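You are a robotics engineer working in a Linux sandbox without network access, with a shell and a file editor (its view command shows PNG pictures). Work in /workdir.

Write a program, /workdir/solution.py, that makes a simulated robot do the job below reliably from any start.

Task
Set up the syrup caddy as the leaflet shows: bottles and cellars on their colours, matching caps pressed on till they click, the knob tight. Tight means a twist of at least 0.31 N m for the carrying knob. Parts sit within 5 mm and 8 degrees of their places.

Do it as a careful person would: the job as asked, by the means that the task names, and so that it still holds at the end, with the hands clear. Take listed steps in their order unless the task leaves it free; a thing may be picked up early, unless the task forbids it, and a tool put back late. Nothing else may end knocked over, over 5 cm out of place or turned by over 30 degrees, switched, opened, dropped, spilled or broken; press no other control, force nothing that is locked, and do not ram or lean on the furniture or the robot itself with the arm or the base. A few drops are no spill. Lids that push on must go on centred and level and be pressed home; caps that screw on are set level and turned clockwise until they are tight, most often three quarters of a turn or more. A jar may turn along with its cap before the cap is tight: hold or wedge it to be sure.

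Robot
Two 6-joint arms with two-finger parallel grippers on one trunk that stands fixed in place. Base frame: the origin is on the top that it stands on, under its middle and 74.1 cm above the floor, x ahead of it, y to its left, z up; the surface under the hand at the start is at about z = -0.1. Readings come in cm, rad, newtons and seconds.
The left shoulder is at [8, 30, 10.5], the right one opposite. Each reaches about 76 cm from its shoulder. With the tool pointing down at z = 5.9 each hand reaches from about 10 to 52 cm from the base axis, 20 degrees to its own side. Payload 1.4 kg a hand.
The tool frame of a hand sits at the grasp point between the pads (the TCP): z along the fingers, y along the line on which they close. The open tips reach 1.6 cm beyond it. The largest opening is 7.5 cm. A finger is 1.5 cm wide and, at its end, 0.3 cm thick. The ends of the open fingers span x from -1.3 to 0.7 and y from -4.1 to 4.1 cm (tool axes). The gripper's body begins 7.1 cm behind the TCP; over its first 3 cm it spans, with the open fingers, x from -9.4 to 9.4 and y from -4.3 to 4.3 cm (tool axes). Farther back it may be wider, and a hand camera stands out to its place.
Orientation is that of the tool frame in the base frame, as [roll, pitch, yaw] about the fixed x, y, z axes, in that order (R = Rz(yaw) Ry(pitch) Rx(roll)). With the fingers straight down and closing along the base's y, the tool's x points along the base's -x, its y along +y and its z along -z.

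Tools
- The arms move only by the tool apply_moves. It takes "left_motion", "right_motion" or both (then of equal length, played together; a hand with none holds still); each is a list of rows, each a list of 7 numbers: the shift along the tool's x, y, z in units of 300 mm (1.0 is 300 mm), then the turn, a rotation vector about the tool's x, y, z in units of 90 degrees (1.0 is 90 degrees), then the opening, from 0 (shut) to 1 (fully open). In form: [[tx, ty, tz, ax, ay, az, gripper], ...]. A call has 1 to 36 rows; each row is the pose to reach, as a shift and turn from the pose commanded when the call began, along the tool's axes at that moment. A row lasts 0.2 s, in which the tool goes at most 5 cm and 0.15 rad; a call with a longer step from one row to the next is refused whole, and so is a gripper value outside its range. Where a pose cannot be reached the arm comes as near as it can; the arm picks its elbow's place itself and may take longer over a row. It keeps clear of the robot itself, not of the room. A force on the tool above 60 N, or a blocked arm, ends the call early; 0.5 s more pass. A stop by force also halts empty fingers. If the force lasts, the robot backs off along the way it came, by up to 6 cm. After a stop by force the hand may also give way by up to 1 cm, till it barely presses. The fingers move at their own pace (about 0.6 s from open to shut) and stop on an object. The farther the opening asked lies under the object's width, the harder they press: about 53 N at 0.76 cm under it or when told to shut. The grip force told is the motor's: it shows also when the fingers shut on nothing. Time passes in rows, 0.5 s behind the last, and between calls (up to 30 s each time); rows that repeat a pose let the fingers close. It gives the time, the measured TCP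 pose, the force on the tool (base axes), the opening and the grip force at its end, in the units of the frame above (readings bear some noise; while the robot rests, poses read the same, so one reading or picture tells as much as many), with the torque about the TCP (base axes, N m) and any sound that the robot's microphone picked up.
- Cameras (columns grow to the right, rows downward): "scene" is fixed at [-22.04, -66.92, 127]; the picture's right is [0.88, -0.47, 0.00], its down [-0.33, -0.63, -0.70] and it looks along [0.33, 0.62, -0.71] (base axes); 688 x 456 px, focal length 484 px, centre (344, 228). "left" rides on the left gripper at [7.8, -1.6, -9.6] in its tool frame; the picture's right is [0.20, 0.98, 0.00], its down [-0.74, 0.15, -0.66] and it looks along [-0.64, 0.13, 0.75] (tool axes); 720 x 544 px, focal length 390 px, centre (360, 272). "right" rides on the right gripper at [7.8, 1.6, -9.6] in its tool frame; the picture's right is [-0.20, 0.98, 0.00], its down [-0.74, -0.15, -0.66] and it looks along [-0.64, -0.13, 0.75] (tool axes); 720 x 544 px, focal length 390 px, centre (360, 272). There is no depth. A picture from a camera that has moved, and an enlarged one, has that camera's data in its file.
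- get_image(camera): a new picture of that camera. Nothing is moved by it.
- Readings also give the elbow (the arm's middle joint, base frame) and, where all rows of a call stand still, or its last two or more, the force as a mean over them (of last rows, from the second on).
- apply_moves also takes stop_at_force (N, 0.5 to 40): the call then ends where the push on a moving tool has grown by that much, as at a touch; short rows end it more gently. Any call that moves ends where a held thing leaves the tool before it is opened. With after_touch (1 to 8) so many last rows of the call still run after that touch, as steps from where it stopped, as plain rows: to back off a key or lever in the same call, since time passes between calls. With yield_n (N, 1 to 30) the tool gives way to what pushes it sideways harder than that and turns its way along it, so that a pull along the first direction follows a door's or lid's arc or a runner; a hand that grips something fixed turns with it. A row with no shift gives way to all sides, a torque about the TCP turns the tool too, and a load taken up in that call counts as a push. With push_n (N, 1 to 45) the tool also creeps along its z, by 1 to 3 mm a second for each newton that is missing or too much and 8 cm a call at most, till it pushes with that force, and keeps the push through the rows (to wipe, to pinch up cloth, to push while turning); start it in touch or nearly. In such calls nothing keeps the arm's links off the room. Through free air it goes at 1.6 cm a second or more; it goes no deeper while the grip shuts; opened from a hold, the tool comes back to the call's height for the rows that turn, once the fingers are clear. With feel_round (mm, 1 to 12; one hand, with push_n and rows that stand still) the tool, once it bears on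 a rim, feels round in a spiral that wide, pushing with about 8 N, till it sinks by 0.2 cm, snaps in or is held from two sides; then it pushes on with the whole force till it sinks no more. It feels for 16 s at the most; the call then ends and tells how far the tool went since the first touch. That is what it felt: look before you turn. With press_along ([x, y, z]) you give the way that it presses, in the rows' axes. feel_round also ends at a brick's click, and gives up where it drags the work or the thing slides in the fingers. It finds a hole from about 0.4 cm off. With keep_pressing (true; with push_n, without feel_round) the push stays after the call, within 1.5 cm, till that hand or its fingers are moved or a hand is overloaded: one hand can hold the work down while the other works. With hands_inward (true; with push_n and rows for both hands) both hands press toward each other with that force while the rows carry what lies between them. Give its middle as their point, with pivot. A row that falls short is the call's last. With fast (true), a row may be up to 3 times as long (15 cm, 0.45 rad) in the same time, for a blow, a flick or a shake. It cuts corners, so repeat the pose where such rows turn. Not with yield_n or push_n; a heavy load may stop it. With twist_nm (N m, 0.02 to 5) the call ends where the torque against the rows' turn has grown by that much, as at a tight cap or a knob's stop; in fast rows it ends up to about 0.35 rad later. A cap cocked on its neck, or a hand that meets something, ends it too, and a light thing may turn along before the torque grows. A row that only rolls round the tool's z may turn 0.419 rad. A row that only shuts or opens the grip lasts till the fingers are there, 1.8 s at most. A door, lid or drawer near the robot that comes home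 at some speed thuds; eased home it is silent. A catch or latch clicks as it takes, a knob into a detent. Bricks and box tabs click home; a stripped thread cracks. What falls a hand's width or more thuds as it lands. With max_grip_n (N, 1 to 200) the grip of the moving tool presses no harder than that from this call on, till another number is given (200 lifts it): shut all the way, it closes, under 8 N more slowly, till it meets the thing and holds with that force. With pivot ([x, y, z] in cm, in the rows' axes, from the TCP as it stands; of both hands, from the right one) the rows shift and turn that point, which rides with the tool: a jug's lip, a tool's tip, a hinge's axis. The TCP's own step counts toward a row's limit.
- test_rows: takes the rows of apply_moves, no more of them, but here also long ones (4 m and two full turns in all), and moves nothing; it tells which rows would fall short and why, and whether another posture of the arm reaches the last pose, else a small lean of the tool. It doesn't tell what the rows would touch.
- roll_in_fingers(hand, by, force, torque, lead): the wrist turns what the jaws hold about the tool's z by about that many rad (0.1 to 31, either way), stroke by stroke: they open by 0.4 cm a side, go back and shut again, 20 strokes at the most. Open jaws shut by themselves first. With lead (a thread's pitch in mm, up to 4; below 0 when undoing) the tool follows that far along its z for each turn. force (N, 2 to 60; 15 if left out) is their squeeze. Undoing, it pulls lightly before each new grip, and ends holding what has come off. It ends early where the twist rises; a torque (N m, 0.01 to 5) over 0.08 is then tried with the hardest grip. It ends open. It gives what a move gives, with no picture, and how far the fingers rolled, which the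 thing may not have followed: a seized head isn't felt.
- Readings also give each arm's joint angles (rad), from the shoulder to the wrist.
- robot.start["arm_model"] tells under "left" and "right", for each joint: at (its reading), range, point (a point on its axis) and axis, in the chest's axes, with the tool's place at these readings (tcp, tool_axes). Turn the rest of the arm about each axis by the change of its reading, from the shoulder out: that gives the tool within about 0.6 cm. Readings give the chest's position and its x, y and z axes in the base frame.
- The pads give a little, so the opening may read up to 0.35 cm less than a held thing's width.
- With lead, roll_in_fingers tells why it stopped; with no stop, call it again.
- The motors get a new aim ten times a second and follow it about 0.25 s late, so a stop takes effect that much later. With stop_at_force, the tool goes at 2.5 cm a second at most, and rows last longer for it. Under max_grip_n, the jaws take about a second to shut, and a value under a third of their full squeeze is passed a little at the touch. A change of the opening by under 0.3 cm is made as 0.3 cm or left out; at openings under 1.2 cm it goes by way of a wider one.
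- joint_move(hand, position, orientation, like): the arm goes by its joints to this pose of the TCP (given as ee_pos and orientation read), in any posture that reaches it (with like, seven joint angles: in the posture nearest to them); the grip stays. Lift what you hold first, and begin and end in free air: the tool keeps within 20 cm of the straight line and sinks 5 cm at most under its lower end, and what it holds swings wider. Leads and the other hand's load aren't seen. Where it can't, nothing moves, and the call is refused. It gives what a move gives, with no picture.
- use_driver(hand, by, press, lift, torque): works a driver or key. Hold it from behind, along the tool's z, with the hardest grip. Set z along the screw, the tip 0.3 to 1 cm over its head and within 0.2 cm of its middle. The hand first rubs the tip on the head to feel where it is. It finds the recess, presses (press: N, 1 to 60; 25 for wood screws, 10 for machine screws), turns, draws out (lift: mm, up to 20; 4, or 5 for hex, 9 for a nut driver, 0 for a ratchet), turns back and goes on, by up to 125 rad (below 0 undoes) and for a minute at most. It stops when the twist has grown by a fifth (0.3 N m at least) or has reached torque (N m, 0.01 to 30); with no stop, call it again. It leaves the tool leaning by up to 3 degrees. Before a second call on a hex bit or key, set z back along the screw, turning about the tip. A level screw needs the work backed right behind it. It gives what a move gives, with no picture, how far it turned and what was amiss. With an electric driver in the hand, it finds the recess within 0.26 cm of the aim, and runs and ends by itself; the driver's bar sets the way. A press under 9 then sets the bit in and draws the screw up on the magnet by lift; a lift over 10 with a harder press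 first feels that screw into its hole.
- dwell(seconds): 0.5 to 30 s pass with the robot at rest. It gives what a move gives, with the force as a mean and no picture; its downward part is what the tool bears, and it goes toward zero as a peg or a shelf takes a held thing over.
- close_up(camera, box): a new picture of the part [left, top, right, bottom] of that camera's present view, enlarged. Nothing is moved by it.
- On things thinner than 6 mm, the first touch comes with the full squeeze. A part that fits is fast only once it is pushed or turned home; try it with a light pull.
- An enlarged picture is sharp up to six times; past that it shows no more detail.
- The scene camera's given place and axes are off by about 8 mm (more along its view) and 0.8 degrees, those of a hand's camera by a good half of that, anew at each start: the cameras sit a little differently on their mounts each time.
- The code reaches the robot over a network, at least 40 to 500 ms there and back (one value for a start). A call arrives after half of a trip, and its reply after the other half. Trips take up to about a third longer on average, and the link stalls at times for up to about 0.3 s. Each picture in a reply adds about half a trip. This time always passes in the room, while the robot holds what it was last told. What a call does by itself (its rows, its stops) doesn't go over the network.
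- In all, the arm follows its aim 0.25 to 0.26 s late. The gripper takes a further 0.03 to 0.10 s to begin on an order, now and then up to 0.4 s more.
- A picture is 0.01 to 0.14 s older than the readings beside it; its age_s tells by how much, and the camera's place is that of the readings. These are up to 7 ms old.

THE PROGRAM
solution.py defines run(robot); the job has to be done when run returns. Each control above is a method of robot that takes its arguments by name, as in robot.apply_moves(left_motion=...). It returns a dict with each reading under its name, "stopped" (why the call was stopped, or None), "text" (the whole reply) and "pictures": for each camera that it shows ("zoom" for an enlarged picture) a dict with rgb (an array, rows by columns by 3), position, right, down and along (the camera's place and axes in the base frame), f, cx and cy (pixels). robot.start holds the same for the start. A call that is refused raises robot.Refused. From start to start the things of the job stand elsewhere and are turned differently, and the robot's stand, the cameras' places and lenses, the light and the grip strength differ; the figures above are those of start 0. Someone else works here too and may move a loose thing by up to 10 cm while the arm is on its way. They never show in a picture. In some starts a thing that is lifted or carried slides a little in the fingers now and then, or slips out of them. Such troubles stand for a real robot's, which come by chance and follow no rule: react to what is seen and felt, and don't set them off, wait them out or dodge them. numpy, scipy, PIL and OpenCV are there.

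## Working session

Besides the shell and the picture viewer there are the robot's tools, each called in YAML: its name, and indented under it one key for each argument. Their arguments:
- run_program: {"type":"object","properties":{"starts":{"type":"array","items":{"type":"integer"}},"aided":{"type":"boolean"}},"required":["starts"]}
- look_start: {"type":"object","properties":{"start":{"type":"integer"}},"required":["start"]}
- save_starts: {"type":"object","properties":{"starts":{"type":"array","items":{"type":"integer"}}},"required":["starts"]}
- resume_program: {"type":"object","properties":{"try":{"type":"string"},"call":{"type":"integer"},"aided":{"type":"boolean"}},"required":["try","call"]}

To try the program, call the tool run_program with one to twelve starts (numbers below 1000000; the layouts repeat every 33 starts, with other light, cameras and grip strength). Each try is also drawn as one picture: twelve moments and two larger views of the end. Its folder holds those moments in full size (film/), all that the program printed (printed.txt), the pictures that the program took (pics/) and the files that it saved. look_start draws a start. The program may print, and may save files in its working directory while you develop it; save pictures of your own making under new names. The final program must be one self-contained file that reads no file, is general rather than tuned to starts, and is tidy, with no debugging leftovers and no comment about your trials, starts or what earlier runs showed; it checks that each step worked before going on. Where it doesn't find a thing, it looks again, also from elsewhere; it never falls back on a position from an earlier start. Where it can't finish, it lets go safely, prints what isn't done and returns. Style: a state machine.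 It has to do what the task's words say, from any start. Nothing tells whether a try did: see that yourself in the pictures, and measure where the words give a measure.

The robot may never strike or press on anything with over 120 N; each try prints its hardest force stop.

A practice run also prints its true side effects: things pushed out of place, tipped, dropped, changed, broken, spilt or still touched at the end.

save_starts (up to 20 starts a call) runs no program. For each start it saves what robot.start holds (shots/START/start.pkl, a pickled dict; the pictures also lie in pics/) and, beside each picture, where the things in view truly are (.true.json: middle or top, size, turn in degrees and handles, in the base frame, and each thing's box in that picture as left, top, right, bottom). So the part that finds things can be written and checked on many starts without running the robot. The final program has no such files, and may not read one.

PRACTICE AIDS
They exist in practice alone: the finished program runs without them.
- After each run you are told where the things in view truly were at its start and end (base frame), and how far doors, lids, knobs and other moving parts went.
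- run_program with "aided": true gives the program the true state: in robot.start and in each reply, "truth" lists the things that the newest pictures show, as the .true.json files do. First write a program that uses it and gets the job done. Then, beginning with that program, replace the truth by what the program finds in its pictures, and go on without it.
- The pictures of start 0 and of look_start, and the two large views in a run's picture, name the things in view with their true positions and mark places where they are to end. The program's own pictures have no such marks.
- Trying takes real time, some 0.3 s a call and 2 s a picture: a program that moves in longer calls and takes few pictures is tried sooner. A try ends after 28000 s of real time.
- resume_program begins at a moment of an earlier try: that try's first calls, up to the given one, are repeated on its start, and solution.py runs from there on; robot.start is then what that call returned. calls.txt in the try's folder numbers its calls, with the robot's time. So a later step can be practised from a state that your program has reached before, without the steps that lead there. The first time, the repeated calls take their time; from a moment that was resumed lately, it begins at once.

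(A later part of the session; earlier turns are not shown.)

```bash
cd /workdir; sed -n 1,700p solution.py
```

```text
"""Sets up the syrup caddy in the leaflet's order: spacers, guide plate, cellars, knob, bottles, caps and sign.

The hand cameras fit the parts' known shapes to their pictures. All fits feed one calibration, which gives both the
places of the parts and how far the arms truly are from their readings. The state machine (Job) then takes each part,
lines it up with its seat by sight, feels it in, fastens it and checks it. After a setback it looks at the table again
and goes on from what it finds.
"""
import collections
import functools
import itertools

import cv2
import numpy as np
from scipy import ndimage
from scipy.spatial import ConvexHull
from scipy.spatial.transform import Rotation

# Lengths are in cm, angles in rad; poses are 4 x 4 matrices.
DEG = np.pi / 180
UP = np.array([0.0, 0.0, 1.0])
HANDS = ("left", "right")
JOINT_LEVERS = np.array([35, 35, 35, 25, 25, 25])    # about how far the hand goes per rad of each joint


# ---------------------------------------------------------------- geometry

def unit(v):
    v = np.asarray(v, float)
    return v / np.maximum(np.linalg.norm(v, axis=-1, keepdims=True), 1e-12)


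def wrap(angle, period=2 * np.pi):
    return (angle + period / 2) % period - period / 2


def shift(x=0.0, y=0.0, z=0.0):
    """A pure translation; the arguments may be arrays."""
    xyz = np.stack(np.broadcast_arrays(x, y, z), -1)
    T = np.broadcast_to(np.eye(4), xyz.shape[:-1] + (4, 4)).copy()
    T[..., :3, 3] = xyz
    return T


def turn(axis, angle):
    """A pure rotation about the x (0), y (1) or z (2) axis; the angle may be an array."""
    c, s = np.cos(angle), np.sin(angle)
    T = np.broadcast_to(np.eye(4), np.shape(c) + (4, 4)).copy()
    i, j = (axis + 1) % 3, (axis + 2) % 3
    T[..., i, i], T[..., j, j], T[..., i, j], T[..., j, i] = c, c, -s, s
    return T


def from_vector(v):
    """The poses with translation v[:3] and rotation vector v[3:]."""
    v = np.array(v, float)
    T = shift(v[..., 0], v[..., 1], v[..., 2])
    T[..., :3, :3] = Rotation.from_rotvec(v[..., 3:6]).as_matrix()
    return T


def to_vector(T):
    return np.concatenate([T[..., :3, 3], Rotation.from_matrix(T[..., :3, :3]).as_rotvec()], -1)


def small_vector(T):
    """A quicker to_vector for poses that turn only a little."""
    return np.concatenate([T[..., :3, 3], (T[..., (2, 0, 1), (1, 2, 0)] - T[..., (1, 2, 0), (2, 0, 1)]) / 2], -1)


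def inverse(T):
    out = np.array(T)
    out[..., :3, :3] = np.swapaxes(T[..., :3, :3], -1, -2)
    out[..., :3, 3] = -np.einsum("...ij,...j->...i", out[..., :3, :3], T[..., :3, 3])
    return out


def apply(T, points):
    points = np.asarray(points, float)
    if points.ndim == 1:
        return T[..., :3, :3] @ points + T[..., :3, 3]
    return points @ np.swapaxes(T[..., :3, :3], -1, -2) + T[..., None, :3, 3]


def adjoint(T):
    """Carries a small motion (shift, turn) from the frame T into its parent frame."""
    (x, y, z), out = T[:3, 3], np.zeros((6, 6))
    out[:3, :3] = out[3:, 3:] = T[:3, :3]
    out[:3, 3:] = np.array([[0, -z, y], [z, 0, -x], [-y, x, 0]]) @ T[:3, :3]
    return out


def spread(shifts, turns_in_degrees):
    """The covariance of a pose that is uncertain by so much along and about its axes."""
    return np.diag(np.r_[np.broadcast_to(shifts, 3), np.broadcast_to(turns_in_degrees, 3) * DEG] ** 2)


def level_spread(T, shifts, turns_in_degrees):
    """The same for a pose that is uncertain by so much along and about the table's axes."""
    carry = adjoint(inverse(T) @ shift(*T[:3, 3]))
    return carry @ spread(shifts, turns_in_degrees) @ carry.T


def lean_of(T):
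    return np.arccos(np.clip(T[2, 2], -1, 1))


def yaw_of(T):
    return np.arctan2(T[1, 0], T[0, 0])


def upright(T, z):
    """The pose stood upright at this height."""
    return shift(T[0, 3], T[1, 3], z) @ turn(2, yaw_of(T))


def from_stretch(points, a, b):
    """The distances of points from the stretch between a and b."""
    along = np.subtract(b, a)
    share = np.clip(((points - a) * along).sum(-1) / np.maximum((along * along).sum(-1), 1e-9), 0, 1)
    return np.linalg.norm(points - a - share[..., None] * along, axis=-1)


def hand_turn(yaw, tilt):
    """Fingers down, swung forward by tilt towards the heading yaw; they close level."""
    return turn(2, yaw) @ turn(1, np.pi - np.asarray(tilt))


def read_pose(reply, hand):
    T = shift(*reply[hand + "_ee_pos"])
    T[:3, :3] = Rotation.from_euler("xyz", reply[hand + "_orientation"]).as_matrix()
    return T


# -------------------------------------------------------------- kinematics

def joint_distance(a, b):
    return np.linalg.norm((a - b) * JOINT_LEVERS, axis=-1)


class Chain:
    """One arm: base yaw, shoulder, elbow, wrist pitch, wrist yaw and roll."""

    def __init__(self, start, hand):
        model = start["arm_model"][hand]
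        at, point = np.array(model["at"]), np.array(model["point"]) + start["chest position"]
        axes = np.array(model["tool_axes"])
        tcp = np.array(model["tcp"]) + start["chest position"]
        self.foot = np.r_[point[0, :2], 0.0]
        self.shoulder = np.array([np.linalg.norm(point[1, :2] - point[0, :2]), 0.0, point[1, 2]])
        self.upper = np.linalg.norm(point[3] - point[1])
        self.fore = np.linalg.norm(point[4] - point[3])
        self.bend = np.arccos(unit(point[3] - point[1]) @ unit(point[4] - point[3])) - at[3]
        self.wrist = (point[5] - point[4]) @ axes[2]
        self.tool = np.array([(tcp - point[6]) @ axes[0], 0.0, (tcp - point[5]) @ axes[2]])
        span = np.array(model["range"])
        self.high = np.array([2.4, span[1, 1], span[3, 1], span[4, 1], np.ptp(span[5]) / 2, span[6, 1]])
        self.low = np.array([-2.4, span[1, 0], 0.2 - self.bend, span[4, 0], -self.high[4], span[6, 0]])

    def frames(self, q):
        """The frames at the shoulder, elbow, wrist pitch, wrist centre and tool."""
        q = np.moveaxis(np.asarray(q, float), -1, 0)
        shoulder = shift(*self.foot) @ turn(2, q[0]) @ shift(*self.shoulder) @ turn(1, q[1])
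        elbow = shoulder @ shift(z=self.upper) @ turn(1, q[2] + self.bend)
        pitch = elbow @ shift(z=self.fore) @ turn(1, q[3] - self.bend)
        centre = pitch @ shift(z=self.wrist) @ turn(0, q[4])
        return shoulder, elbow, pitch, centre, centre @ turn(2, q[5]) @ shift(*self.tool)

    def forward(self, q):
        return self.frames(q)[-1]

    def solve(self, T):
        """The joints for tool poses; out of reach gives an elbow angle below its limit."""
        centre = apply(T, -self.tool) - self.foot
        yaw = np.arctan2(centre[..., 1], centre[..., 0])
        R = (turn(2, -yaw) @ T)[..., :3, :3]
        pitch = np.arctan2(R[..., 0, 2], R[..., 2, 2]) % (2 * np.pi)
        side = -np.arcsin(np.clip(R[..., 1, 2], -1, 1))
        roll = np.arctan2(R[..., 1, 0], R[..., 1, 1])
        x = np.hypot(centre[..., 0], centre[..., 1]) - self.shoulder[0] - self.wrist * np.sin(pitch)
        z = centre[..., 2] - self.shoulder[2] - self.wrist * np.cos(pitch)
        cosine = (x * x + z * z - self.upper ** 2 - self.fore ** 2) / (2 * self.upper * self.fore)
        fold = np.arccos(np.clip(cosine, -1, 1))
        lift = np.arctan2(x, z) - np.arctan2(self.fore * np.sin(fold), self.upper + self.fore * np.cos(fold))
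        elbow = fold - self.bend - np.maximum(cosine - 1, 0)
        return np.stack([yaw, lift, elbow, pitch - lift - fold + self.bend, side, roll], -1)

    def within(self, q, margin):
        return np.clip(q, self.low + margin, self.high - margin)

    def room(self, q):
        """How far the joints are from their nearest limit."""
        return np.minimum(q - self.low, self.high - q).min(-1)


# ------------------------------------------------------------------ shapes

# How the colour changes across an edge, from outside a painted face to inside it.
TINT = {None: (0, 0, 0), "red": (0.9, -0.7, -0.3), "green": (-1.0, 0.8, 0.2), "blue": (-0.7, -0.3, 1.0),
        "yellow": (0.55, 0.45, -1.0), "black": (-0.58, -0.58, -0.58), "white": (0.58, 0.58, 0.58)}
# Hue, its tolerance and the least saturation of the paints.
PAINT = {"red": (358, 17, 0.4), "yellow": (48, 13, 0.5), "green": (143, 35, 0.22), "blue": (222, 20, 0.3)}

# The caddy's frame is at the foot of its post, on top of its base; its slot lies towards +y.
BASE_HEIGHT = 1.2
POST_TOP, POST_SHOULDER = 13.3, 11.8
SLOT_Y, SLOT_TOP = 7.7, 1.35
SPOTS = {"green": (6.0, 3.1), "blue": (-6.0, 3.1), "red": (6.0, -3.1), "yellow": (-6.0, -3.1),
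         "black": (0.0, 4.0), "white": (0.0, -4.0)}
SHORT_SPACER, LONG_SPACER, PLATE_HUB, PLATE_THICKNESS, BOTTLE_HEIGHT = 2.6, 6.1, 3.2, 0.4, 9.6
KNOB_SEAT, CAP_SEAT = SHORT_SPACER + PLATE_HUB + LONG_SPACER, 8.4
THREAD_PITCH, TIGHT = 0.125, 0.31    # cm per turn of the knob; N m
WORD_GAPS = [(x, 0.2, z + up) for x, z in ((0.4, 3.75), (1.62, 2.1)) for up in (-0.25, -0.1, 0.1, 0.25)]   # on the sign
TRAY_FLOOR, TRAY_RIBS, TRAY_RIMS = 0.4, 1.3, (1.1, 1.6)


def circle(n):
    angle = (np.arange(n) + 0.5) * 2 * np.pi / n
    return np.stack([np.cos(angle), np.sin(angle), np.zeros(n)], 1)


class Solid:
    """A convex body; round holes along z let the sight through."""

    def __init__(self, corners, holes=()):
        self.corners, self.holes = np.array(corners, float), holes
        self.hull = ConvexHull(self.corners)
        self.planes = np.unique(self.hull.equations.round(4), axis=0)

    @classmethod
    def box(cls, xs, ys, zs, holes=()):
        return cls(list(itertools.product(xs, ys, zs)), holes)

    @classmethod
    def lathe(cls, *profile):
        return cls(np.vstack([circle(12) * r * 1.02 + UP * z for r, z in profile]))

    def distance(self, points):
        return (self.planes[:, :3] @ points.reshape(-1, 3).T + self.planes[:, 3:]).max(0).reshape(points.shape[:-1])

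    def hides(self, eye, points, grow):
        """Whether the body, grown by so much, lies between the eye and each point."""
        start = points @ self.planes[:, :3].T + self.planes[:, 3] - grow
        rate = (eye - points) @ self.planes[:, :3].T
        cross = -start / np.where(np.abs(rate) < 1e-9, 1e-9, rate)
        enter = np.where(rate < -1e-9, cross, 0.0).max(1)
        leave = np.where(rate >= -1e-9, cross, 1.0).min(1)
        hidden = enter < leave
        for x, y, radius in self.holes:
            ends = [points + t[:, None] * (eye - points) for t in (enter, np.maximum(enter, leave))]
            hidden &= np.maximum(*[np.hypot(p[:, 0] - x, p[:, 1] - y) for p in ends]) > radius - grow
        return hidden

    def skin(self, spacing):
        """The corners, and points about so far apart over the surface."""
        points = []
        for a, b, c in self.corners[self.hull.simplices]:
            n = int(2 * max(np.linalg.norm(side) for side in (b - a, c - a, c - b)) / spacing) + 1
            points += [a + (b - a) * i / n + (c - a) * j / n for i in range(n + 1) for j in range(n + 1 - i)]
        points = np.array(points)
        cells = np.round(points / spacing)
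        order = np.argsort(np.linalg.norm(points / spacing - cells, axis=1))
        return np.vstack([self.corners, points[order][np.unique(cells[order], axis=0, return_index=True)[1]]])


class Shape:
    """What a thing looks like (its edges and painted faces) and the room it takes."""

    def __init__(self, *solids, symmetry=0.0, crisp=1.0, leans=(90,)):
        self.solids = solids
        self.symmetry = symmetry    # the turn after which it looks the same again; 0 if it is round
        self.crisp = crisp          # the share of its edges that shows at best
        self.leans = leans          # by how many degrees it leans when it has toppled
        self.corners = np.vstack([solid.corners for solid in solids])
        self.low, self.high = self.corners.min(0), self.corners.max(0)
        self.middle = (self.low + self.high) / 2
        self.reach = np.linalg.norm(self.corners - self.middle, axis=1).max()
        self.edges, self.flanks, self.faces, self.clues = [], [], np.zeros((0, 9)), []

    def add_edge(self, points, along, outward, tint, facing):
        """An edge; facing 1 or -1 keeps only its near or its far part."""
        size = np.ones((len(points), 1))
        self.edges.append(np.hstack([points, along * size, outward * size, TINT[tint] * size, facing * size]))
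        return self

    def ring(self, r, z, tint=None, at=(0, 0), outward=(1, 0), facing=0, n=36, clue=False):
        radial = circle(n)
        if clue:
            self.clue(None, r, z, at)
        return self.add_edge(np.r_[at, z] + r * radial, np.cross(UP, radial),
                             outward[0] * radial + outward[1] * UP, tint, facing)

    def line(self, a, b, outward, tint=None, facing=0, n=8):
        steps, along = (np.arange(n)[:, None] + 1.0) / (n + 1), np.subtract(b, a)
        return self.add_edge(a + steps * along, unit(along), unit(outward), tint, facing)

    def frame(self, half_x, half_y, z, tint=None, y=0.0, n=(8, 8)):
        for s in (-1, 1):
            self.line((-half_x, y + s * half_y, z), (half_x, y + s * half_y, z), (0, s, 0), tint, n=n[0])
            self.line((s * half_x, y - half_y, z), (s * half_x, y + half_y, z), (s, 0, 0), tint, n=n[1])
        return self

    def flank(self, r0, z0, r1, z1, tint=None, n=6):
        """The two outlines of a cone or cylinder."""
        steps = (np.arange(n) + 0.5) / n
        self.flanks.append((r0 + steps * (r1 - r0), z0 + steps * (z1 - z0), (r1 - r0) / (z1 - z0), tint))
        return self

    def add_face(self, points, normals, paint, glare=0.2):
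        """Points of a painted face; glare may take this share of its saturation."""
        (hue, tolerance, least), size = PAINT[paint], np.ones((len(points), 1))
        looks = (hue, tolerance + 4, least * (1 - glare))
        self.faces = np.vstack([self.faces, np.hstack([points, normals * size, looks * size])])
        return self

    def face(self, paint, r, z, side=False):
        return self.add_face(r * circle(16) + z * UP, circle(16) if side else UP, paint)

    def clue(self, paint, r, z, at=(0, 0)):
        """What to search the table for: a level ring or, with a paint, the near side of a band."""
        self.clues.append(((paint, r, z), np.r_[at, 0.0]))
        return self

    def outline(self, eye):
        """Points on the edges as seen from the eye, with their direction, outward normal and tint."""
        rows = np.vstack(self.edges)
        level = np.cross(rows[:, 3:6], UP)
        level *= np.where((level * rows[:, 6:9]).sum(1) < -1e-6, -1, 1)[:, None]
        rows = [rows[rows[:, 12] * ((eye - rows[:, :3]) * level).sum(1) >= 0, :12]]
        away, bearing = np.hypot(eye[0], eye[1]), np.arctan2(eye[1], eye[0])
        for r, z, slope, tint in self.flanks:
            cosine = (r[0] + slope * (eye[2] - z[0])) / max(away, 1e-6)
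            for side in (-1, 1) if abs(cosine) < 0.9 else ():
                radial = turn(2, bearing + side * np.arccos(cosine))[:3, 0]
                rest = np.r_[unit(slope * radial + UP), unit(radial - slope * UP), TINT[tint]]
< truncated lines 335-426 >
...lid.lathe((1.3, 0), (1.3, 1.87)), Solid.lathe((1.8, 1.87), (1.8, 3.38), (1.3, 3.88)),
                  leans=(90, 180))
    shape.ring(1.3, 3.88, clue=True).ring(1.8, 3.38, facing=1).ring(1.8, 3.38, "red", facing=-1, clue=True)
    shape.ring(1.8, 1.87, facing=1).ring(1.3, 0, "red").ring(0.42, 0, "black").add_face(0.9 * circle(16), -UP, "red")
    shape.flank(1.8, 1.87, 1.8, 3.38, "red").flank(1.3, 0, 1.3, 1.8, "red").flank(1.8, 3.38, 1.3, 3.88, "red", n=2)
    return shape.face("red", 1.57, 3.66).face("red", 1.85, 2.6, side=True).clue("red", 0, 3.0)


def bottle_shape(colour):
    shape = Shape(Solid.lathe((2.3, 0), (2.3, 6.8), (1.45, 8.1)), Solid.lathe((1.45, 8.1), (1.45, 9.55)), crisp=0.9)
    shape.ring(2.34, 6.61, colour, outward=(0.01, 1), facing=1, n=56)
    shape.ring(2.34, 3.5, colour, outward=(0.01, -1), facing=1, n=56).flank(2.34, 3.5, 2.34, 6.6, colour, n=4)
    shape.ring(1.455, 9.57, clue=True, n=24).ring(1.15, 9.57, n=16).flank(1.455, 8.2, 1.455, 9.3, n=3)
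    for z in (3.85, 6.25):
        shape.face(colour, 2.36, z, side=True).clue(colour, 2.34, z)
    return shape


def cap_shape(colour):
    shape = Shape(Solid.lathe((1.9, 0), (1.9, 1.56), (0.57, 1.96)), Solid.lathe((0.57, 1.96), (0.3, 3.28)),
                  leans=(90, 133))
    shape.ring(1.9, 1.56, facing=1, n=48).ring(1.9, 1.56, colour, facing=-1, n=48, clue=True)
    shape.ring(1.9, 0, colour, n=48).ring(0.3, 3.28, n=12).ring(1.53, 0, "black")
    shape.add_face(1.7 * circle(16), -UP, colour)
    shape.flank(1.925, 0.1, 1.925, 1.5, colour, n=4).flank(0.57, 1.96, 0.3, 3.28, n=4)
    return shape.face(colour, 1.4, 1.75).face(colour, 1.96, 0.8, side=True).clue(colour, 0, 1.3)


def sign_shape():
    shape = Shape(Solid.box((-3, 3), (-0.2, 0.2), (0, 7.5)), symmetry=np.pi)
    for s in (-1, 1):
        y = 0.2 * s
        shape.line((-3, y, 7.5), (3, y, 7.5), (0, s, 0), "white", n=14)
        shape.line((2.98 * s, -0.2, 7.5), (2.98 * s, 0.2, 7.5), (s, 0, 0), n=3)
        shape.line((2.98 * s, -0.2, 0), (2.98 * s, 0.2, 0), (s, 0, 0), facing=1, n=3)
        shape.line((-3, y, 6.5), (3, y, 6.5), (0, 0.01 * s, 1), "white", facing=1, n=14)
        for x in (-2.98, 2.98):
            shape.line((x, y, 1.2), (x, y, 6.4), (x, 0, 0), n=11)
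        shape.add_face(np.linspace((-2.5, 1.1 * y, 7), (2.5, 1.1 * y, 7), 8), (0, s, 0), "red")
    for x in np.linspace(-2.6, 2.6, 7):
        shape.clue("white", 0.01, 7.5, (x, 0))
    return shape


# A finger's sections in the tool frame: z, its front and back along x, and its thickness.
FINGER = ((1.6, 0.5, -0.75, 0.27), (-1.35, 0.72, -3.2, 0.75), (-4.2, 0.85, -6.2, 2.1), (-5.2, 0.9, -9.5, 2.6),
          (-7.0, 0.95, -9.5, 2.6))
FULL_OPENING = 7.5
PAD = np.array([-0.25, 0.0, 0.8])   # the point between the pads where things are held


@functools.lru_cache(maxsize=None)
def hand_shape(opening):
    """The gripper's body and its fingers."""
    solids = [Solid.box((-9.4, 0.6), (-4.3, 4.3), (-8.9, -6.4)), Solid.box((-9.2, -7.0), (-1.4, 1.4), (-10.7, -8.9))]
    for side, sections in itertools.product((-1, 1), zip(FINGER, FINGER[1:])):
        solids.append(Solid([(x, side * (opening / 2 + y), z) for z, front, back, thick in sections
                             for x in (front, back) for y in (0, thick)]))
    return Shape(*solids)


# ------------------------------------------------------------------ vision

def camera_pose(picture):
    T = shift(*picture["position"])
    u, _, vt = np.linalg.svd(np.array([picture[axis] for axis in ("right", "down", "along")]).T)
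    T[:3, :3] = u @ vt
    return T


class Fit:
    """A shape's pose in a camera's frame, and how well the picture bears it out."""

    def __init__(self, pose, seen=0, quality=0.0, rows=None, paint=()):
        self.pose, self.seen, self.quality = pose, seen, quality
        self.rows = rows    # its evidence: six weighted equations for a small change of the pose
        self.paint = paint  # whether each point of its painted faces that shows has the right colour


class View:
    """A picture, and the fitting of shapes to its edges. Poses here are in the camera's frame."""

    def __init__(self, picture):
        self.rgb = picture["rgb"]
        self.f, self.centre = picture["f"], np.array([picture["cx"], picture["cy"]]) - 0.5
        self.size = np.array(self.rgb.shape[1::-1])

    @functools.lru_cache(maxsize=18)
    def layer(self, blur):
        return cv2.GaussianBlur(self.rgb.astype(np.float32), (0, 0), blur)

    def project(self, points):
        return points[..., :2] / np.maximum(points[..., 2:], 0.1) * self.f + self.centre

    def free(self, blocker):
        """A mask of the picture that is 1 where the blocker does not hide the view."""
        u, v = np.meshgrid(*[np.arange(3.5, size, 8) for size in self.size])
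        rays = np.c_[(np.c_[u.ravel(), v.ravel()] - self.centre) / self.f, np.ones(u.size)]
        mask = self.visible(40 * rays, [blocker]).reshape(u.shape).astype(np.float32)
        return cv2.resize(cv2.erode(mask, np.ones((3, 3))), tuple(self.size))

    def inside(self, uv, border=3):
        return ((uv > border) & (uv < self.size - 1 - border)).all(-1)

    def sample(self, uv, blur=0.8):
        flat = uv.reshape(-1, uv.shape[-2], 2).astype(np.float32)
        colours = cv2.remap(self.layer(blur), flat, None, cv2.INTER_LINEAR, borderMode=cv2.BORDER_REPLICATE)
        return colours.reshape(uv.shape[:-1] + (3,))

    def visible(self, points, blockers, own=None):
        """Which of these points show; own is the (shape, pose) that they lie on."""
        clear = self.inside(self.project(points)) & (points[:, 2] > 2)
        for shape, pose, grow in list(blockers) + ([(*own, -0.06)] if own else []):
            if clear.any():
                local = inverse(pose)
                clear[clear] = ~shape.hides(local[:3, 3], apply(local, points[clear]), grow)
        return clear

    def outline(self, shape, pose, blockers):
        rows = shape.outline(inverse(pose)[:3, 3])
        return rows[self.visible(apply(pose, rows[:, :3]), blockers, (shape, pose))]

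    def trace(self, rows, pose):
        """The edge points in the picture, with their directions along and across."""
        uv = self.project(apply(pose, rows[:, :3]))
        along = unit(self.project(apply(pose, rows[:, :3] + 0.01 * rows[:, 3:6])) - uv)
        across = along[..., ::-1] * (-1, 1)
        outward = self.project(apply(pose, rows[:, :3] + 0.01 * rows[:, 6:9])) - uv
        return uv, along, across * np.where((across * outward).sum(-1) < 0, -1, 1)[..., None]

    @staticmethod
    def contrast(inner, outer, tint):
        step = inner - outer
        return np.where(tint.any(-1), (step * tint).sum(-1), np.sqrt((step * step).sum(-1)))

    def search(self, shape, pose, blockers, offsets, step):
        """The poses among pose @ offsets (about step cm apart) whose edges agree best with the picture."""
        rows = self.outline(shape, pose, blockers)
        if len(rows) < 8:
            return [pose]
        rows = rows[np.linspace(0, len(rows) - 1, min(len(rows), 90)).astype(int)]
        pixels = step * self.f / np.linalg.norm(apply(pose, shape.middle))
        blur = 0.8 * 2 ** int(np.clip(np.round(np.log2(pixels / 2.0)), 0, 3))
        poses = pose @ offsets
        _, along, across = self.trace(rows, pose)
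        uv = self.project(apply(poses, rows[:, :3]))
        inner, outer, ahead, behind = (self.sample(uv + d * blur, blur) for d in (-across, across, along, -along))
        normal, tangent = self.contrast(inner, outer, rows[:, 9:]), np.linalg.norm(ahead - behind, axis=-1)
        floor = 2.0 + 0.03 * (inner + outer).sum(-1) / 3
        score = (np.maximum(normal - 0.7 * tangent, 0) / (np.abs(normal) + floor) * self.inside(uv)).mean(1)
        best = []
        for _ in range(3):
            k = score.argmax()
            best.append(poses[k])
            score[np.abs(uv - uv[k]).max((1, 2)) < 2.2 * pixels] = -1
        return best

    def find_edges(self, rows, pose, reach):
        """The strongest edge within reach pixels of each point."""
        uv, along, across = self.trace(rows, pose)
        steps = np.arange(-reach - 1, reach + 1.1, 0.5)
        line = uv[:, None] + steps[:, None] * across[:, None]
        before, middle, after = (self.sample(line + k * along[:, None]) for k in (-1.2, 0, 1.2))
        colour = (before + middle + after) / 3
        strength = self.contrast(colour[:, :-2], colour[:, 2:], rows[:, None, 9:])
        steps = steps[1:-1]
        peak = (strength[:, 1:-1] >= strength[:, :-2]) & (strength[:, 1:-1] >= strength[:, 2:])
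        k = (np.sqrt(np.maximum(strength[:, 1:-1], 0)) * peak * np.exp(-0.5 * (steps[1:-1] / reach) ** 2)).argmax(1) + 1
        i = np.arange(len(k))
        a, b, c = strength[i, k - 1], strength[i, k], strength[i, k + 1]
        offset = steps[k] + 0.5 * np.clip(0.5 * (a - c) / np.minimum(a - 2 * b + c, -1e-6), -1, 1)
        sideways = np.linalg.norm(after[i, k + 1] - before[i, k + 1], axis=1) / 2.4
        clean = peak[i, k - 1] & (b > 2.5 + 0.02 * colour[i, k + 1].mean(1)) & (b > 1.7 * sideways)
        return uv + offset[:, None] * across, across, clean

    def fit(self, shape, pose, blockers, covariance, expected=None, reach=4.0):
        """Refine a pose on the edges; the covariance tells how far it may lie from the expected one."""
        expected = pose if expected is None else expected
        scale = self.f / np.linalg.norm(apply(pose, shape.middle))
        noise = 0.45 + 0.008 * scale
        prior = np.zeros((7, 7))
        prior[:6, :6], prior[6, 6] = np.linalg.inv(covariance), (0.5 * noise) ** -2
        swell = 0.0
        for stage, window in enumerate((reach * noise * 1.6, 4.0 * noise, 3.0 * noise)):
            if stage < 2:
                rows = self.outline(shape, pose, blockers)
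            if len(rows) < 8:
                return Fit(pose)
            edge, across, clean = self.find_edges(rows, pose, window)
            for _ in range(3):
                points = apply(pose, rows[:, :3])
                miss = ((self.project(points) - edge) * across).sum(1) + swell
                pull = np.c_[across, -(across * points[:, :2]).sum(1) / points[:, 2]] * self.f / points[:, 2:]
                pull = pull @ pose[:3, :3]
                slope = np.c_[pull, np.cross(rows[:, :3], pull), np.ones(len(rows))]
                weight = clean / (1 + (miss / (0.25 * window)) ** 2) / noise ** 2
                state = np.r_[to_vector(inverse(expected) @ pose), swell]
                change = -np.linalg.solve(slope.T @ (weight[:, None] * slope) + prior,
                                          slope.T @ (weight * miss) + prior @ state)
                pose, swell = pose @ from_vector(change[:6]), swell + change[6]
        miss += slope @ change
        matched = clean & (np.abs(miss) < 1.3 * noise)
        system = np.c_[slope[:, 6], slope[:, :6], miss] * np.sqrt(weight)[:, None]
        system = np.vstack([system, np.r_[1, np.zeros(6), swell] * np.sqrt(prior[6, 6])])
        paint = self.painted(shape, pose, blockers)
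        quality = matched.mean() / shape.crisp * (min(1.0, 2 * paint.mean()) if len(paint) >= 5 else 1.0)
        return Fit(pose, len(rows), quality, np.linalg.qr(system, mode="r")[1:7, 1:], paint)

    def locate(self, shape, pose, blockers, covariance, offsets, step):
        """Search round a pose, then refine the best candidates."""
        fits = [self.fit(shape, start, blockers, covariance, pose)
                for start in self.search(shape, pose, blockers, offsets, step)]
        most = max(fit.seen for fit in fits)
        return max(fits, key=lambda fit: fit.quality * min(1.0, fit.seen / (0.8 * most + 1)))

    def painted(self, shape, pose, blockers):
        rows = shape.faces[(unit(inverse(pose)[:3, 3] - shape.faces[:, :3]) * shape.faces[:, 3:6]).sum(1) > 0.33]
        rows = rows[self.visible(apply(pose, rows[:, :3]), blockers, (shape, pose))]
        if not len(rows):
            return np.zeros(0, bool)
        return has_paint(self.sample(self.project(apply(pose, rows[:, :3]))[None]), *rows[:, 6:].T)[0]


def has_paint(rgb, middle, tolerance, least):
    hue, saturation, value = np.moveaxis(cv2.cvtColor(rgb / 255, cv2.COLOR_RGB2HSV), -1, 0)
    return (np.abs(wrap(hue - middle, 360)) < tolerance) & (saturation > least) & (value > 0.1)


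def grid(step, x=0.0, y=0.0, z=0.0, pitch=0.0, yaw=0.0, lever=5.0):
    """Pose offsets up to these bounds, about step cm apart for points at the lever's distance."""
    axes = [np.arange(-np.floor(bound / size + 0.5), np.floor(bound / size + 0.5) + 1) * size
            for bound, size in zip((x, y, z, 0, pitch, yaw), [step] * 3 + [step / lever] * 3)]
    return from_vector(np.stack(np.meshgrid(*axes), -1).reshape(-1, 6))


# ------------------------------------------------------------- calibration

class ArmModel:
    """Where an arm's tool and camera truly are for given motor readings; z = 0 is the table top."""

    # Joint offsets, camera mount, stand, sag per N m and play: what to expect, and how surely.
    USUAL = np.r_[np.zeros(14), 0.6, np.r_[0, -0.8, 0, 0.05, 0.11, 0.22, 1.1, -0.08, 0, 0, 0, -0.04, -0.03] * DEG]
    DOUBT = np.r_[np.r_[0.5, 0.5, 0.8, 3.0, 1.5, 3.0] * DEG, [0.6] * 3, [0.45 * DEG] * 3,
                  0.15, 0.15, 0.6, [0.45 * DEG] * 3, np.r_[0.03, 0.05, 0.12, 0.35, [0.03] * 6] * DEG]

    def __init__(self, start, hand):
        self.chain = Chain(start, hand)
        self.mount = inverse(read_pose(start, hand)) @ camera_pose(start["pictures"][hand])
        self.home = self.chain.solve(read_pose(start, hand))
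        self.errors = self.USUAL.copy()

    def load(self, q):
        """The torques (N m) that the arm's own weight puts on its joints."""
        frames = self.chain.frames(q)
        at = [frame[..., :3, 3] for frame in frames]
        centres = [(at[k] + at[k + 1]) / 2 for k in range(3)] + [at[3], apply(frames[4], (-3.6, 0, -9))]
        torque = np.zeros(np.shape(q))
        for k, axis in enumerate((1, 1, 1, 0)):
            for mass, centre in zip((1.5, 1.0, 0.47, 0.4, 0.6)[k:], centres[k:]):
                torque[..., k + 1] += (np.cross(centre - at[k], -0.0981 * mass * UP) * frames[k][..., :3, axis]).sum(-1)
        return torque

    def bend(self, q, lag, errors):
        """How far the joints truly are from their readings."""
        sag = np.zeros(errors.shape[:-1] + (6,))
        sag[..., 1:5] = errors[..., 18:22]
        return errors[..., :6] + sag * self.load(q) + errors[..., 22:28] * np.tanh(lag / 0.002)

    def base(self, errors):
        """Carries the bent arm's frames into the table's; the tool's place reads about true where it starts."""
        read, bent = (self.chain.forward(self.home + off)[..., :3, 3] for off in (0, self.bend(self.home, 0.0, errors)))
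        return shift(*read) @ from_vector(errors[..., 12:18]) @ shift(*-bent.T)

    def frames(self, q, lag=0.0):
        base = self.base(self.errors)
```

run_program:
  starts: [20,21,22,23,24,25]

```text
start 20: the program ran to its end; ended at 1301 s after 692 calls; force stops 0; side effects: none; picture: runs/062_start20/film.png
truly, at the start (base frame, cm): syrup caddy base middle [38.0, 7.8, 6.9], turned -4.0 degrees; maple syrup bottle middle [44.3, 28.1, 4.8], turned -82.0 degrees; cherry syrup bottle middle [42.3, 42.0, 4.8], turned -82.0 degrees; blueberry syrup bottle middle [43.3, 35.0, 4.8], turned -82.0 degrees; apple syrup bottle middle [31.4, 32.7, 4.8], turned 180.0 degrees; small salt cellar middle [23.0, 33.1, 3.7], turned -91.0 degrees; small pepper cellar middle [24.2, 23.6, 3.7], turned 102.0 degrees; guide plate middle [48.2, -13.8, 2.5], turned -82.0 degrees; short spacer middle [35.4, -12.3, 1.3], turned 122.0 degrees; long spacer middle [28.7, -9.5, 3.1], turned 170.0 degrees; hotcake sign middle [31.7, -20.7, 3.8], turned -82.0 degrees; yellow pour cap middle [32.4, 42.5, 1.7], turned -47.0 degrees; red pour cap middle [32.4, 26.4, 1.7], turned -82.0 degrees; blue pour cap middle [22.1, 41.3, 1.7], turned -159.0 degrees; green pour cap middle [37.9, 30.2, 1.7], turned -82.0 degrees; carrying knob middle [37.9, -21.8, 2.0], turned -82.0 degrees
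truly, at the end (base frame, cm): syrup caddy base middle [37.8, 7.7, 6.9], turned -4.0 degrees; maple syrup bottle middle [31.5, 4.5, 5.6], turned 140.0 degrees; cherry syrup bottle middle [43.4, 3.6, 5.6], turned -110.0 degrees; blueberry syrup bottle middle [32.0, 10.5, 5.6], turned -48.0 degrees; apple syrup bottle middle [43.8, 9.6, 5.6], turned -132.0 degrees; small salt cellar middle [37.4, 3.0, 4.5], turned 145.0 degrees; small pepper cellar middle [37.9, 11.1, 4.5], turned 17.0 degrees; guide plate middle [37.8, 6.9, 5.0], turned -4.0 degrees; long spacer middle [37.8, 6.9, 9.7], turned -142.0 degrees; hotcake sign middle [38.2, 14.6, 4.6], turned -4.0 degrees; yellow pour cap middle [31.5, 4.5, 10.9], turned 125.0 degrees; red pour cap middle [43.4, 3.6, 10.9], turned -116.0 degrees; blue pour cap middle [32.0, 10.5, 10.9], turned 32.0 degrees; green pour cap middle [43.8, 9.6, 10.9], turned -86.0 degrees; carrying knob middle [37.8, 6.9, 14.7], turned -136.0 degrees; teal t-shirt middle [37.2, -40.8, 1.8], its own corners (two of the hem, then the upper outer ends) [[34.1, -36.2, -0.1], [37.8, -41.1, -0.2], [31.5, -44.9, -0.3], [47.9, -34.8, -0.2]], the middle of its top edge [41.3, -44.8, -0.2], 22% lying open
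The knob is tight: 0.59 N m.
pick: stopped in row 6 (left hand): the held thing left the tool; the commanded pose is now the measured one
The caddy is set up.

start 21: the program ran to its end; ended at 1368 s after 649 calls; force stops 0; side effects: none; picture: runs/062_start21/film.png
truly, at the start (base frame, cm): syrup caddy base middle [31.4, 0.2, 6.4], turned 64.0 degrees; maple syrup bottle middle [47.1, 17.3, 4.3], turned -94.0 degrees; cherry syrup bottle middle [48.1, 31.3, 4.3], turned -94.0 degrees; blueberry syrup bottle middle [47.6, 24.3, 4.3], turned -94.0 degrees; apple syrup bottle middle [41.6, 28.2, 4.3], turned -94.0 degrees; small salt cellar middle [28.9, 29.6, 3.2], turned -94.0 degrees; small pepper cellar middle [27.0, 17.1, 3.2], turned -40.0 degrees; guide plate middle [42.2, -26.1, 2.0], turned -93.0 degrees; short spacer middle [26.8, -16.0, 0.8], turned -168.0 degrees; long spacer middle [28.8, -22.3, 2.6], turned -116.0 degrees; hotcake sign middle [24.6, -29.6, 3.3], turned -93.0 degrees; yellow pour cap middle [38.9, 34.1, 1.2], turned 12.0 degrees; red pour cap middle [35.1, 18.2, 1.2], turned -94.0 degrees; blue pour cap middle [34.5, 27.3, 1.2], turned 112.0 degrees; green pour cap middle [41.3, 20.7, 1.2], turned -94.0 degrees; grey drying tray middle [38.6, 24.9, -0.3], turned -94.0 degrees
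truly, at the end (base frame, cm): syrup caddy base middle [31.4, 0.1, 6.4], turned 64.0 degrees; maple syrup bottle middle [32.1, -6.9, 5.1], turned -143.0 degrees; cherry syrup bottle middle [37.4, 3.6, 5.1], turned -23.0 degrees; blueberry syrup bottle middle [26.7, -4.0, 5.1], turned -134.0 degrees; apple syrup bottle middle [31.9, 6.5, 5.1], turned -157.0 degrees; small salt cellar middle [35.5, -2.1, 4.0], turned -83.0 degrees; small pepper cellar middle [28.7, 1.5, 4.0], turned -179.0 degrees; guide plate middle [32.2, -0.3, 4.5], turned -117.0 degrees; long spacer middle [32.1, -0.3, 9.1], turned -70.0 degrees; hotcake sign middle [25.0, 3.2, 4.1], turned -116.0 degrees; yellow pour cap middle [32.1, -6.9, 10.4], turned -134.0 degrees; red pour cap middle [37.4, 3.6, 10.4], turned -69.0 degrees; blue pour cap middle [26.7, -4.0, 10.4], turned -6.0 degrees; green pour cap middle [31.9, 6.5, 10.4], turned -165.0 degrees; carrying knob middle [32.2, -0.3, 14.1], turned -33.0 degrees; teal t-shirt middle [26.3, -49.2, 1.3], its own corners (two of the hem, then the upper outer ends) [[24.3, -44.0, -0.6], [26.8, -49.6, -0.7], [19.9, -52.1, -0.8], [38.0, -45.6, -0.7]], the middle of its top edge [29.5, -54.0, -0.7], 22% lying open
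The knob is tight: 0.49 N m.
The caddy is set up.

start 22: the program ran to its end; ended at 1428 s after 658 calls; force stops 0; side effects: none; picture: runs/062_start22/film.png
truly, at the start (base frame, cm): syrup caddy base middle [38.2, -5.1, 6.8], turned -21.0 degrees; maple syrup bottle middle [49.5, 11.0, 4.7], turned -105.0 degrees; cherry syrup bottle middle [53.2, 24.6, 4.7], turned -105.0 degrees; blueberry syrup bottle middle [51.3, 17.8, 4.7], turned -105.0 degrees; apple syrup bottle middle [46.2, 22.8, 4.7], turned -105.0 degrees; small salt cellar middle [36.9, 30.6, 3.6], turned 23.0 degrees; small pepper cellar middle [33.3, 25.7, 3.6], turned 117.0 degrees; guide plate middle [39.2, -29.3, 2.4], turned -103.0 degrees; long spacer middle [25.9, -27.8, 3.0], turned 16.0 degrees; hotcake sign middle [21.4, -29.9, 3.7], turned -103.0 degrees; yellow pour cap middle [41.6, 27.7, 1.6], turned -105.0 degrees; red pour cap middle [37.9, 14.2, 1.6], turned -105.0 degrees; blue pour cap middle [39.8, 20.9, 1.6], turned -105.0 degrees; green pour cap middle [44.5, 15.5, 1.6], turned -105.0 degrees; carrying knob middle [24.9, -18.9, 1.9], turned 79.0 degrees; brown drying tray middle [32.6, -27.8, 0.3], turned -103.0 degrees
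truly, at the end (base frame, cm): syrup caddy base middle [38.2, -5.2, 6.8], turned -22.0 degrees; maple syrup bottle middle [31.1, -6.5, 5.5], turned -59.0 degrees; cherry syrup bottle middle [42.1, -10.9, 5.5], turned 152.0 degrees; blueberry syrup bottle middle [33.4, -1.0, 5.5], turned -134.0 degrees; apple syrup bottle middle [44.6, -5.4, 5.5], turned 161.0 degrees; small salt cellar middle [36.3, -9.7, 4.4], turned 31.0 degrees; small pepper cellar middle [39.3, -2.1, 4.4], turned 21.0 degrees; guide plate middle [37.8, -5.9, 4.9], turned -22.0 degrees; long spacer middle [37.8, -5.9, 9.6], turned 54.0 degrees; hotcake sign middle [40.8, 1.2, 4.5], turned 158.0 degrees; yellow pour cap middle [31.1, -6.5, 10.8], turned -112.0 degrees; red pour cap middle [42.1, -10.9, 10.8], turned -67.0 degrees; blue pour cap middle [33.4, -1.0, 10.8], turned -150.0 degrees; green pour cap middle [44.6, -5.4, 10.8], turned -97.0 degrees; carrying knob middle [37.9, -6.0, 14.6], turned 6.0 degrees; teal t-shirt middle [19.3, -50.7, 1.7], its own corners (two of the hem, then the upper outer ends) [[18.1, -45.2, -0.2], [19.8, -51.2, -0.3], [12.5, -52.5, -0.4], [31.5, -48.9, -0.3]], the middle of its top edge [21.7, -55.9, -0.3], 22% lying open
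The knob is tight: 0.65 N m.
The caddy is set up.

start 23: the program ran to its end; ended at 1235 s after 630 calls; force stops 0; side effects: none; picture: runs/062_start23/film.png
truly, at the start (base frame, cm): syrup caddy base middle [31.4, 7.4, 6.3], turned -77.0 degrees; maple syrup bottle middle [42.4, 25.7, 4.2], turned -82.0 degrees; cherry syrup bottle middle [40.5, 39.6, 4.2], turned -82.0 degrees; blueberry syrup bottle middle [41.5, 32.6, 4.2], turned -82.0 degrees; apple syrup bottle middle [34.7, 35.2, 4.2], turned -82.0 degrees; small salt cellar middle [22.1, 34.1, 3.1], turned -82.0 degrees; small pepper cellar middle [23.2, 26.1, 3.1], turned -82.0 degrees; guide plate middle [46.8, -15.2, 1.9], turned -83.0 degrees; short spacer middle [28.3, -8.2, 0.7], turned -101.0 degrees; long spacer middle [33.5, -14.8, 2.5], turned -99.0 degrees; hotcake sign middle [30.2, -21.9, 3.2], turned -83.0 degrees; yellow pour cap middle [28.6, 38.0, 1.1], turned -82.0 degrees; red pour cap middle [30.6, 22.3, 1.1], turned 110.0 degrees; blue pour cap middle [29.6, 31.0, 1.1], turned -82.0 degrees; green pour cap middle [36.0, 27.9, 1.1], turned -82.0 degrees; carrying knob middle [34.3, -20.1, 1.4], turned -48.0 degrees
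truly, at the end (base frame, cm): syrup caddy base middle [31.3, 7.6, 6.3], turned -79.0 degrees; maple syrup bottle middle [26.3, 12.8, 5.0], turned -108.0 degrees; cherry syrup bottle middle [28.7, 1.2, 5.0], turned -173.0 degrees; blueberry syrup bottle middle [32.2, 13.8, 5.0], turned 27.0 degrees; apple syrup bottle middle [34.5, 2.2, 5.0], turned -117.0 degrees; small salt cellar middle [26.6, 6.7, 3.9], turned 101.0 degrees; small pepper cellar middle [34.4, 8.2, 3.9], turned -27.0 degrees; guide plate middle [30.5, 7.4, 4.4], turned -79.0 degrees; long spacer middle [30.6, 7.4, 9.1], turned -124.0 degrees; hotcake sign middle [38.1, 8.9, 4.0], turned -79.0 degrees; yellow pour cap middle [26.3, 12.8, 10.3], turned -79.0 degrees; red pour cap middle [28.7, 1.2, 10.3], turned 83.0 degrees; blue pour cap middle [32.2, 13.8, 10.3], turned -42.0 degrees; green pour cap middle [34.5, 2.2, 10.3], turned -132.0 degrees; carrying knob middle [30.5, 7.4, 14.1], turned 21.0 degrees; teal t-shirt middle [36.5, -42.2, 1.2], its own corners (two of the hem, then the upper outer ends) [[33.4, -37.6, -0.7], [37.2, -42.5, -0.8], [30.9, -46.4, -0.9], [47.2, -36.1, -0.8]], the middle of its top edge [40.7, -46.2, -0.8], 22% lying open
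The knob is tight: 0.53 N m.
The caddy is set up.

start 24: the program ran to its end; ended at 1425 s after 669 calls; force stops 0; side effects: none; picture: runs/062_start24/film.png
truly, at the start (base frame, cm): syrup caddy base middle [38.9, 1.4, 7.0], turned 8.0 degrees; maple syrup bottle middle [45.9, 21.2, 5.0], turned -90.0 degrees; cherry syrup bottle middle [45.8, 35.2, 5.0], turned -90.0 degrees; blueberry syrup bottle middle [45.8, 28.2, 5.0], turned -90.0 degrees; apple syrup bottle middle [25.7, 31.0, 5.0], turned 40.0 degrees; small salt cellar middle [39.8, 26.2, 3.9], turned 10.0 degrees; small pepper cellar middle [25.8, 20.4, 3.9], turned 87.0 degrees; guide plate middle [43.3, -20.9, 2.7], turned -88.0 degrees; short spacer middle [32.2, -26.3, 1.5], turned -80.0 degrees; long spacer middle [25.2, -17.2, 3.2], turned 42.0 degrees; hotcake sign middle [26.2, -26.1, 3.9], turned -88.0 degrees; yellow pour cap middle [33.8, 35.2, 1.8], turned -90.0 degrees; red pour cap middle [33.9, 21.2, 1.8], turned -90.0 degrees; blue pour cap middle [33.8, 28.2, 1.8], turned -90.0 degrees; green pour cap middle [39.2, 19.0, 1.8], turned 170.0 degrees; carrying knob middle [31.6, -20.9, 2.1], turned -30.0 degrees
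truly, at the end (base frame, cm): syrup caddy base middle [38.1, 1.4, 7.0], turned 7.0 degrees; maple syrup bottle middle [32.6, -3.0, 5.8], turned 162.0 degrees; cherry syrup bottle middle [44.5, -1.9, 5.8], turned -119.0 degrees; blueberry syrup bottle middle [31.7, 3.1, 5.8], turned 15.0 degrees; apple syrup bottle middle [43.6, 4.3, 5.8], turned 40.0 degrees; small salt cellar middle [38.8, -3.2, 4.7], turned 10.0 degrees; small pepper cellar middle [37.7, 4.5, 4.7], turned 34.0 degrees; guide plate middle [38.1, 0.6, 5.2], turned 7.0 degrees; long spacer middle [38.1, 0.6, 9.8], turned 48.0 degrees; hotcake sign middle [37.1, 8.3, 4.7], turned 7.0 degrees; yellow pour cap middle [32.6, -3.0, 11.0], turned -136.0 degrees; red pour cap middle [44.5, -1.9, 11.0], turned -113.0 degrees; blue pour cap middle [31.7, 3.1, 11.0], turned -105.0 degrees; green pour cap middle [43.6, 4.3, 11.0], turned -123.0 degrees; carrying knob middle [38.2, 0.6, 14.8], turned 2.0 degrees; teal t-shirt middle [29.2, -46.0, 2.0], its own corners (two of the hem, then the upper outer ends) [[26.9, -41.0, 0.1], [29.8, -46.4, -0.1], [23.1, -49.3, -0.1], [40.7, -41.6, -0.1]], the middle of its top edge [32.8, -50.6, 0.0], 22% lying open
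The knob is tight: 0.55 N m.
The caddy is set up.

start 25: the program ran to its end; ended at 1521 s after 784 calls; force stops 0; side effects: none; picture: runs/062_start25/film.png
truly, at the start (base frame, cm): syrup caddy base middle [39.9, 3.1, 6.3], turned -82.0 degrees; maple syrup bottle middle [45.4, 19.4, 4.3], turned -91.0 degrees; cherry syrup bottle middle [45.6, 33.3, 4.3], turned -91.0 degrees; blueberry syrup bottle middle [45.5, 26.4, 4.3], turned -91.0 degrees; apple syrup bottle middle [39.3, 29.9, 4.3], turned -91.0 degrees; small salt cellar middle [25.9, 36.2, 3.2], turned 174.0 degrees; small pepper cellar middle [26.5, 22.6, 3.2], turned -91.0 degrees; guide plate middle [42.4, -21.4, 2.0], turned -91.0 degrees; short spacer middle [26.1, -12.1, 0.8], turned -93.0 degrees; long spacer middle [29.4, -23.9, 2.5], turned -96.0 degrees; hotcake sign middle [25.0, -25.6, 3.2], turned -91.0 degrees; yellow pour cap middle [33.6, 33.5, 1.1], turned -91.0 degrees; red pour cap middle [33.4, 19.5, 1.1], turned -91.0 degrees; blue pour cap middle [33.5, 26.5, 1.1], turned -91.0 degrees; green pour cap middle [39.4, 17.2, 1.1], turned 91.0 degrees; grey drying tray middle [36.5, 26.5, -0.4], turned -91.0 degrees
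truly, at the end (base frame, cm): syrup caddy base middle [39.9, 3.0, 6.3], turned -82.0 degrees; maple syrup bottle middle [35.2, 8.4, 5.1], turned -113.0 degrees; cherry syrup bottle middle [36.7, -3.4, 5.1], turned 163.0 degrees; blueberry syrup bottle middle [41.3, 9.2, 5.1], turned 6.0 degrees; apple syrup bottle middle [42.8, -2.6, 5.1], turned -129.0 degrees; small salt cellar middle [35.2, 2.3, 4.0], turned 24.0 degrees; small pepper cellar middle [42.9, 3.3, 4.0], turned -54.0 degrees; guide plate middle [39.1, 2.9, 4.5], turned -83.0 degrees; long spacer middle [39.0, 2.9, 9.1], turned -58.0 degrees; hotcake sign middle [25.4, -25.6, 3.2], turned -91.0 degrees; yellow pour cap middle [35.2, 8.4, 10.3], turned -143.0 degrees; red pour cap middle [36.7, -3.4, 10.3], turned 149.0 degrees; blue pour cap middle [41.3, 9.2, 10.3], turned -38.0 degrees; green pour cap middle [42.8, -2.6, 10.3], turned 129.0 degrees; carrying knob middle [39.1, 2.9, 14.1], turned 44.0 degrees; teal t-shirt middle [27.4, -47.6, 1.3], its own corners (two of the hem, then the upper outer ends) [[25.2, -42.5, -0.6], [28.0, -48.0, -0.8], [21.2, -50.7, -0.8], [39.0, -43.4, -0.8]], the middle of its top edge [30.9, -52.2, -0.7], 22% lying open
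The knob is tight: 0.55 N m.
pick: the fingers did not get the green bottle
line_up: the sign cannot reach its seat as it is held
insert: the sign does not go in
line_up: the sign cannot reach its seat as it is held
pick: no hand can take the sign to its place
pick: no hand can take the sign to its place
pick: no hand can take the sign to its place
pick: no hand can take the sign to its place
pick: no hand can take the sign to its place
pick: no hand can take the sign to its place
Not done: the sign is not in its place.
```

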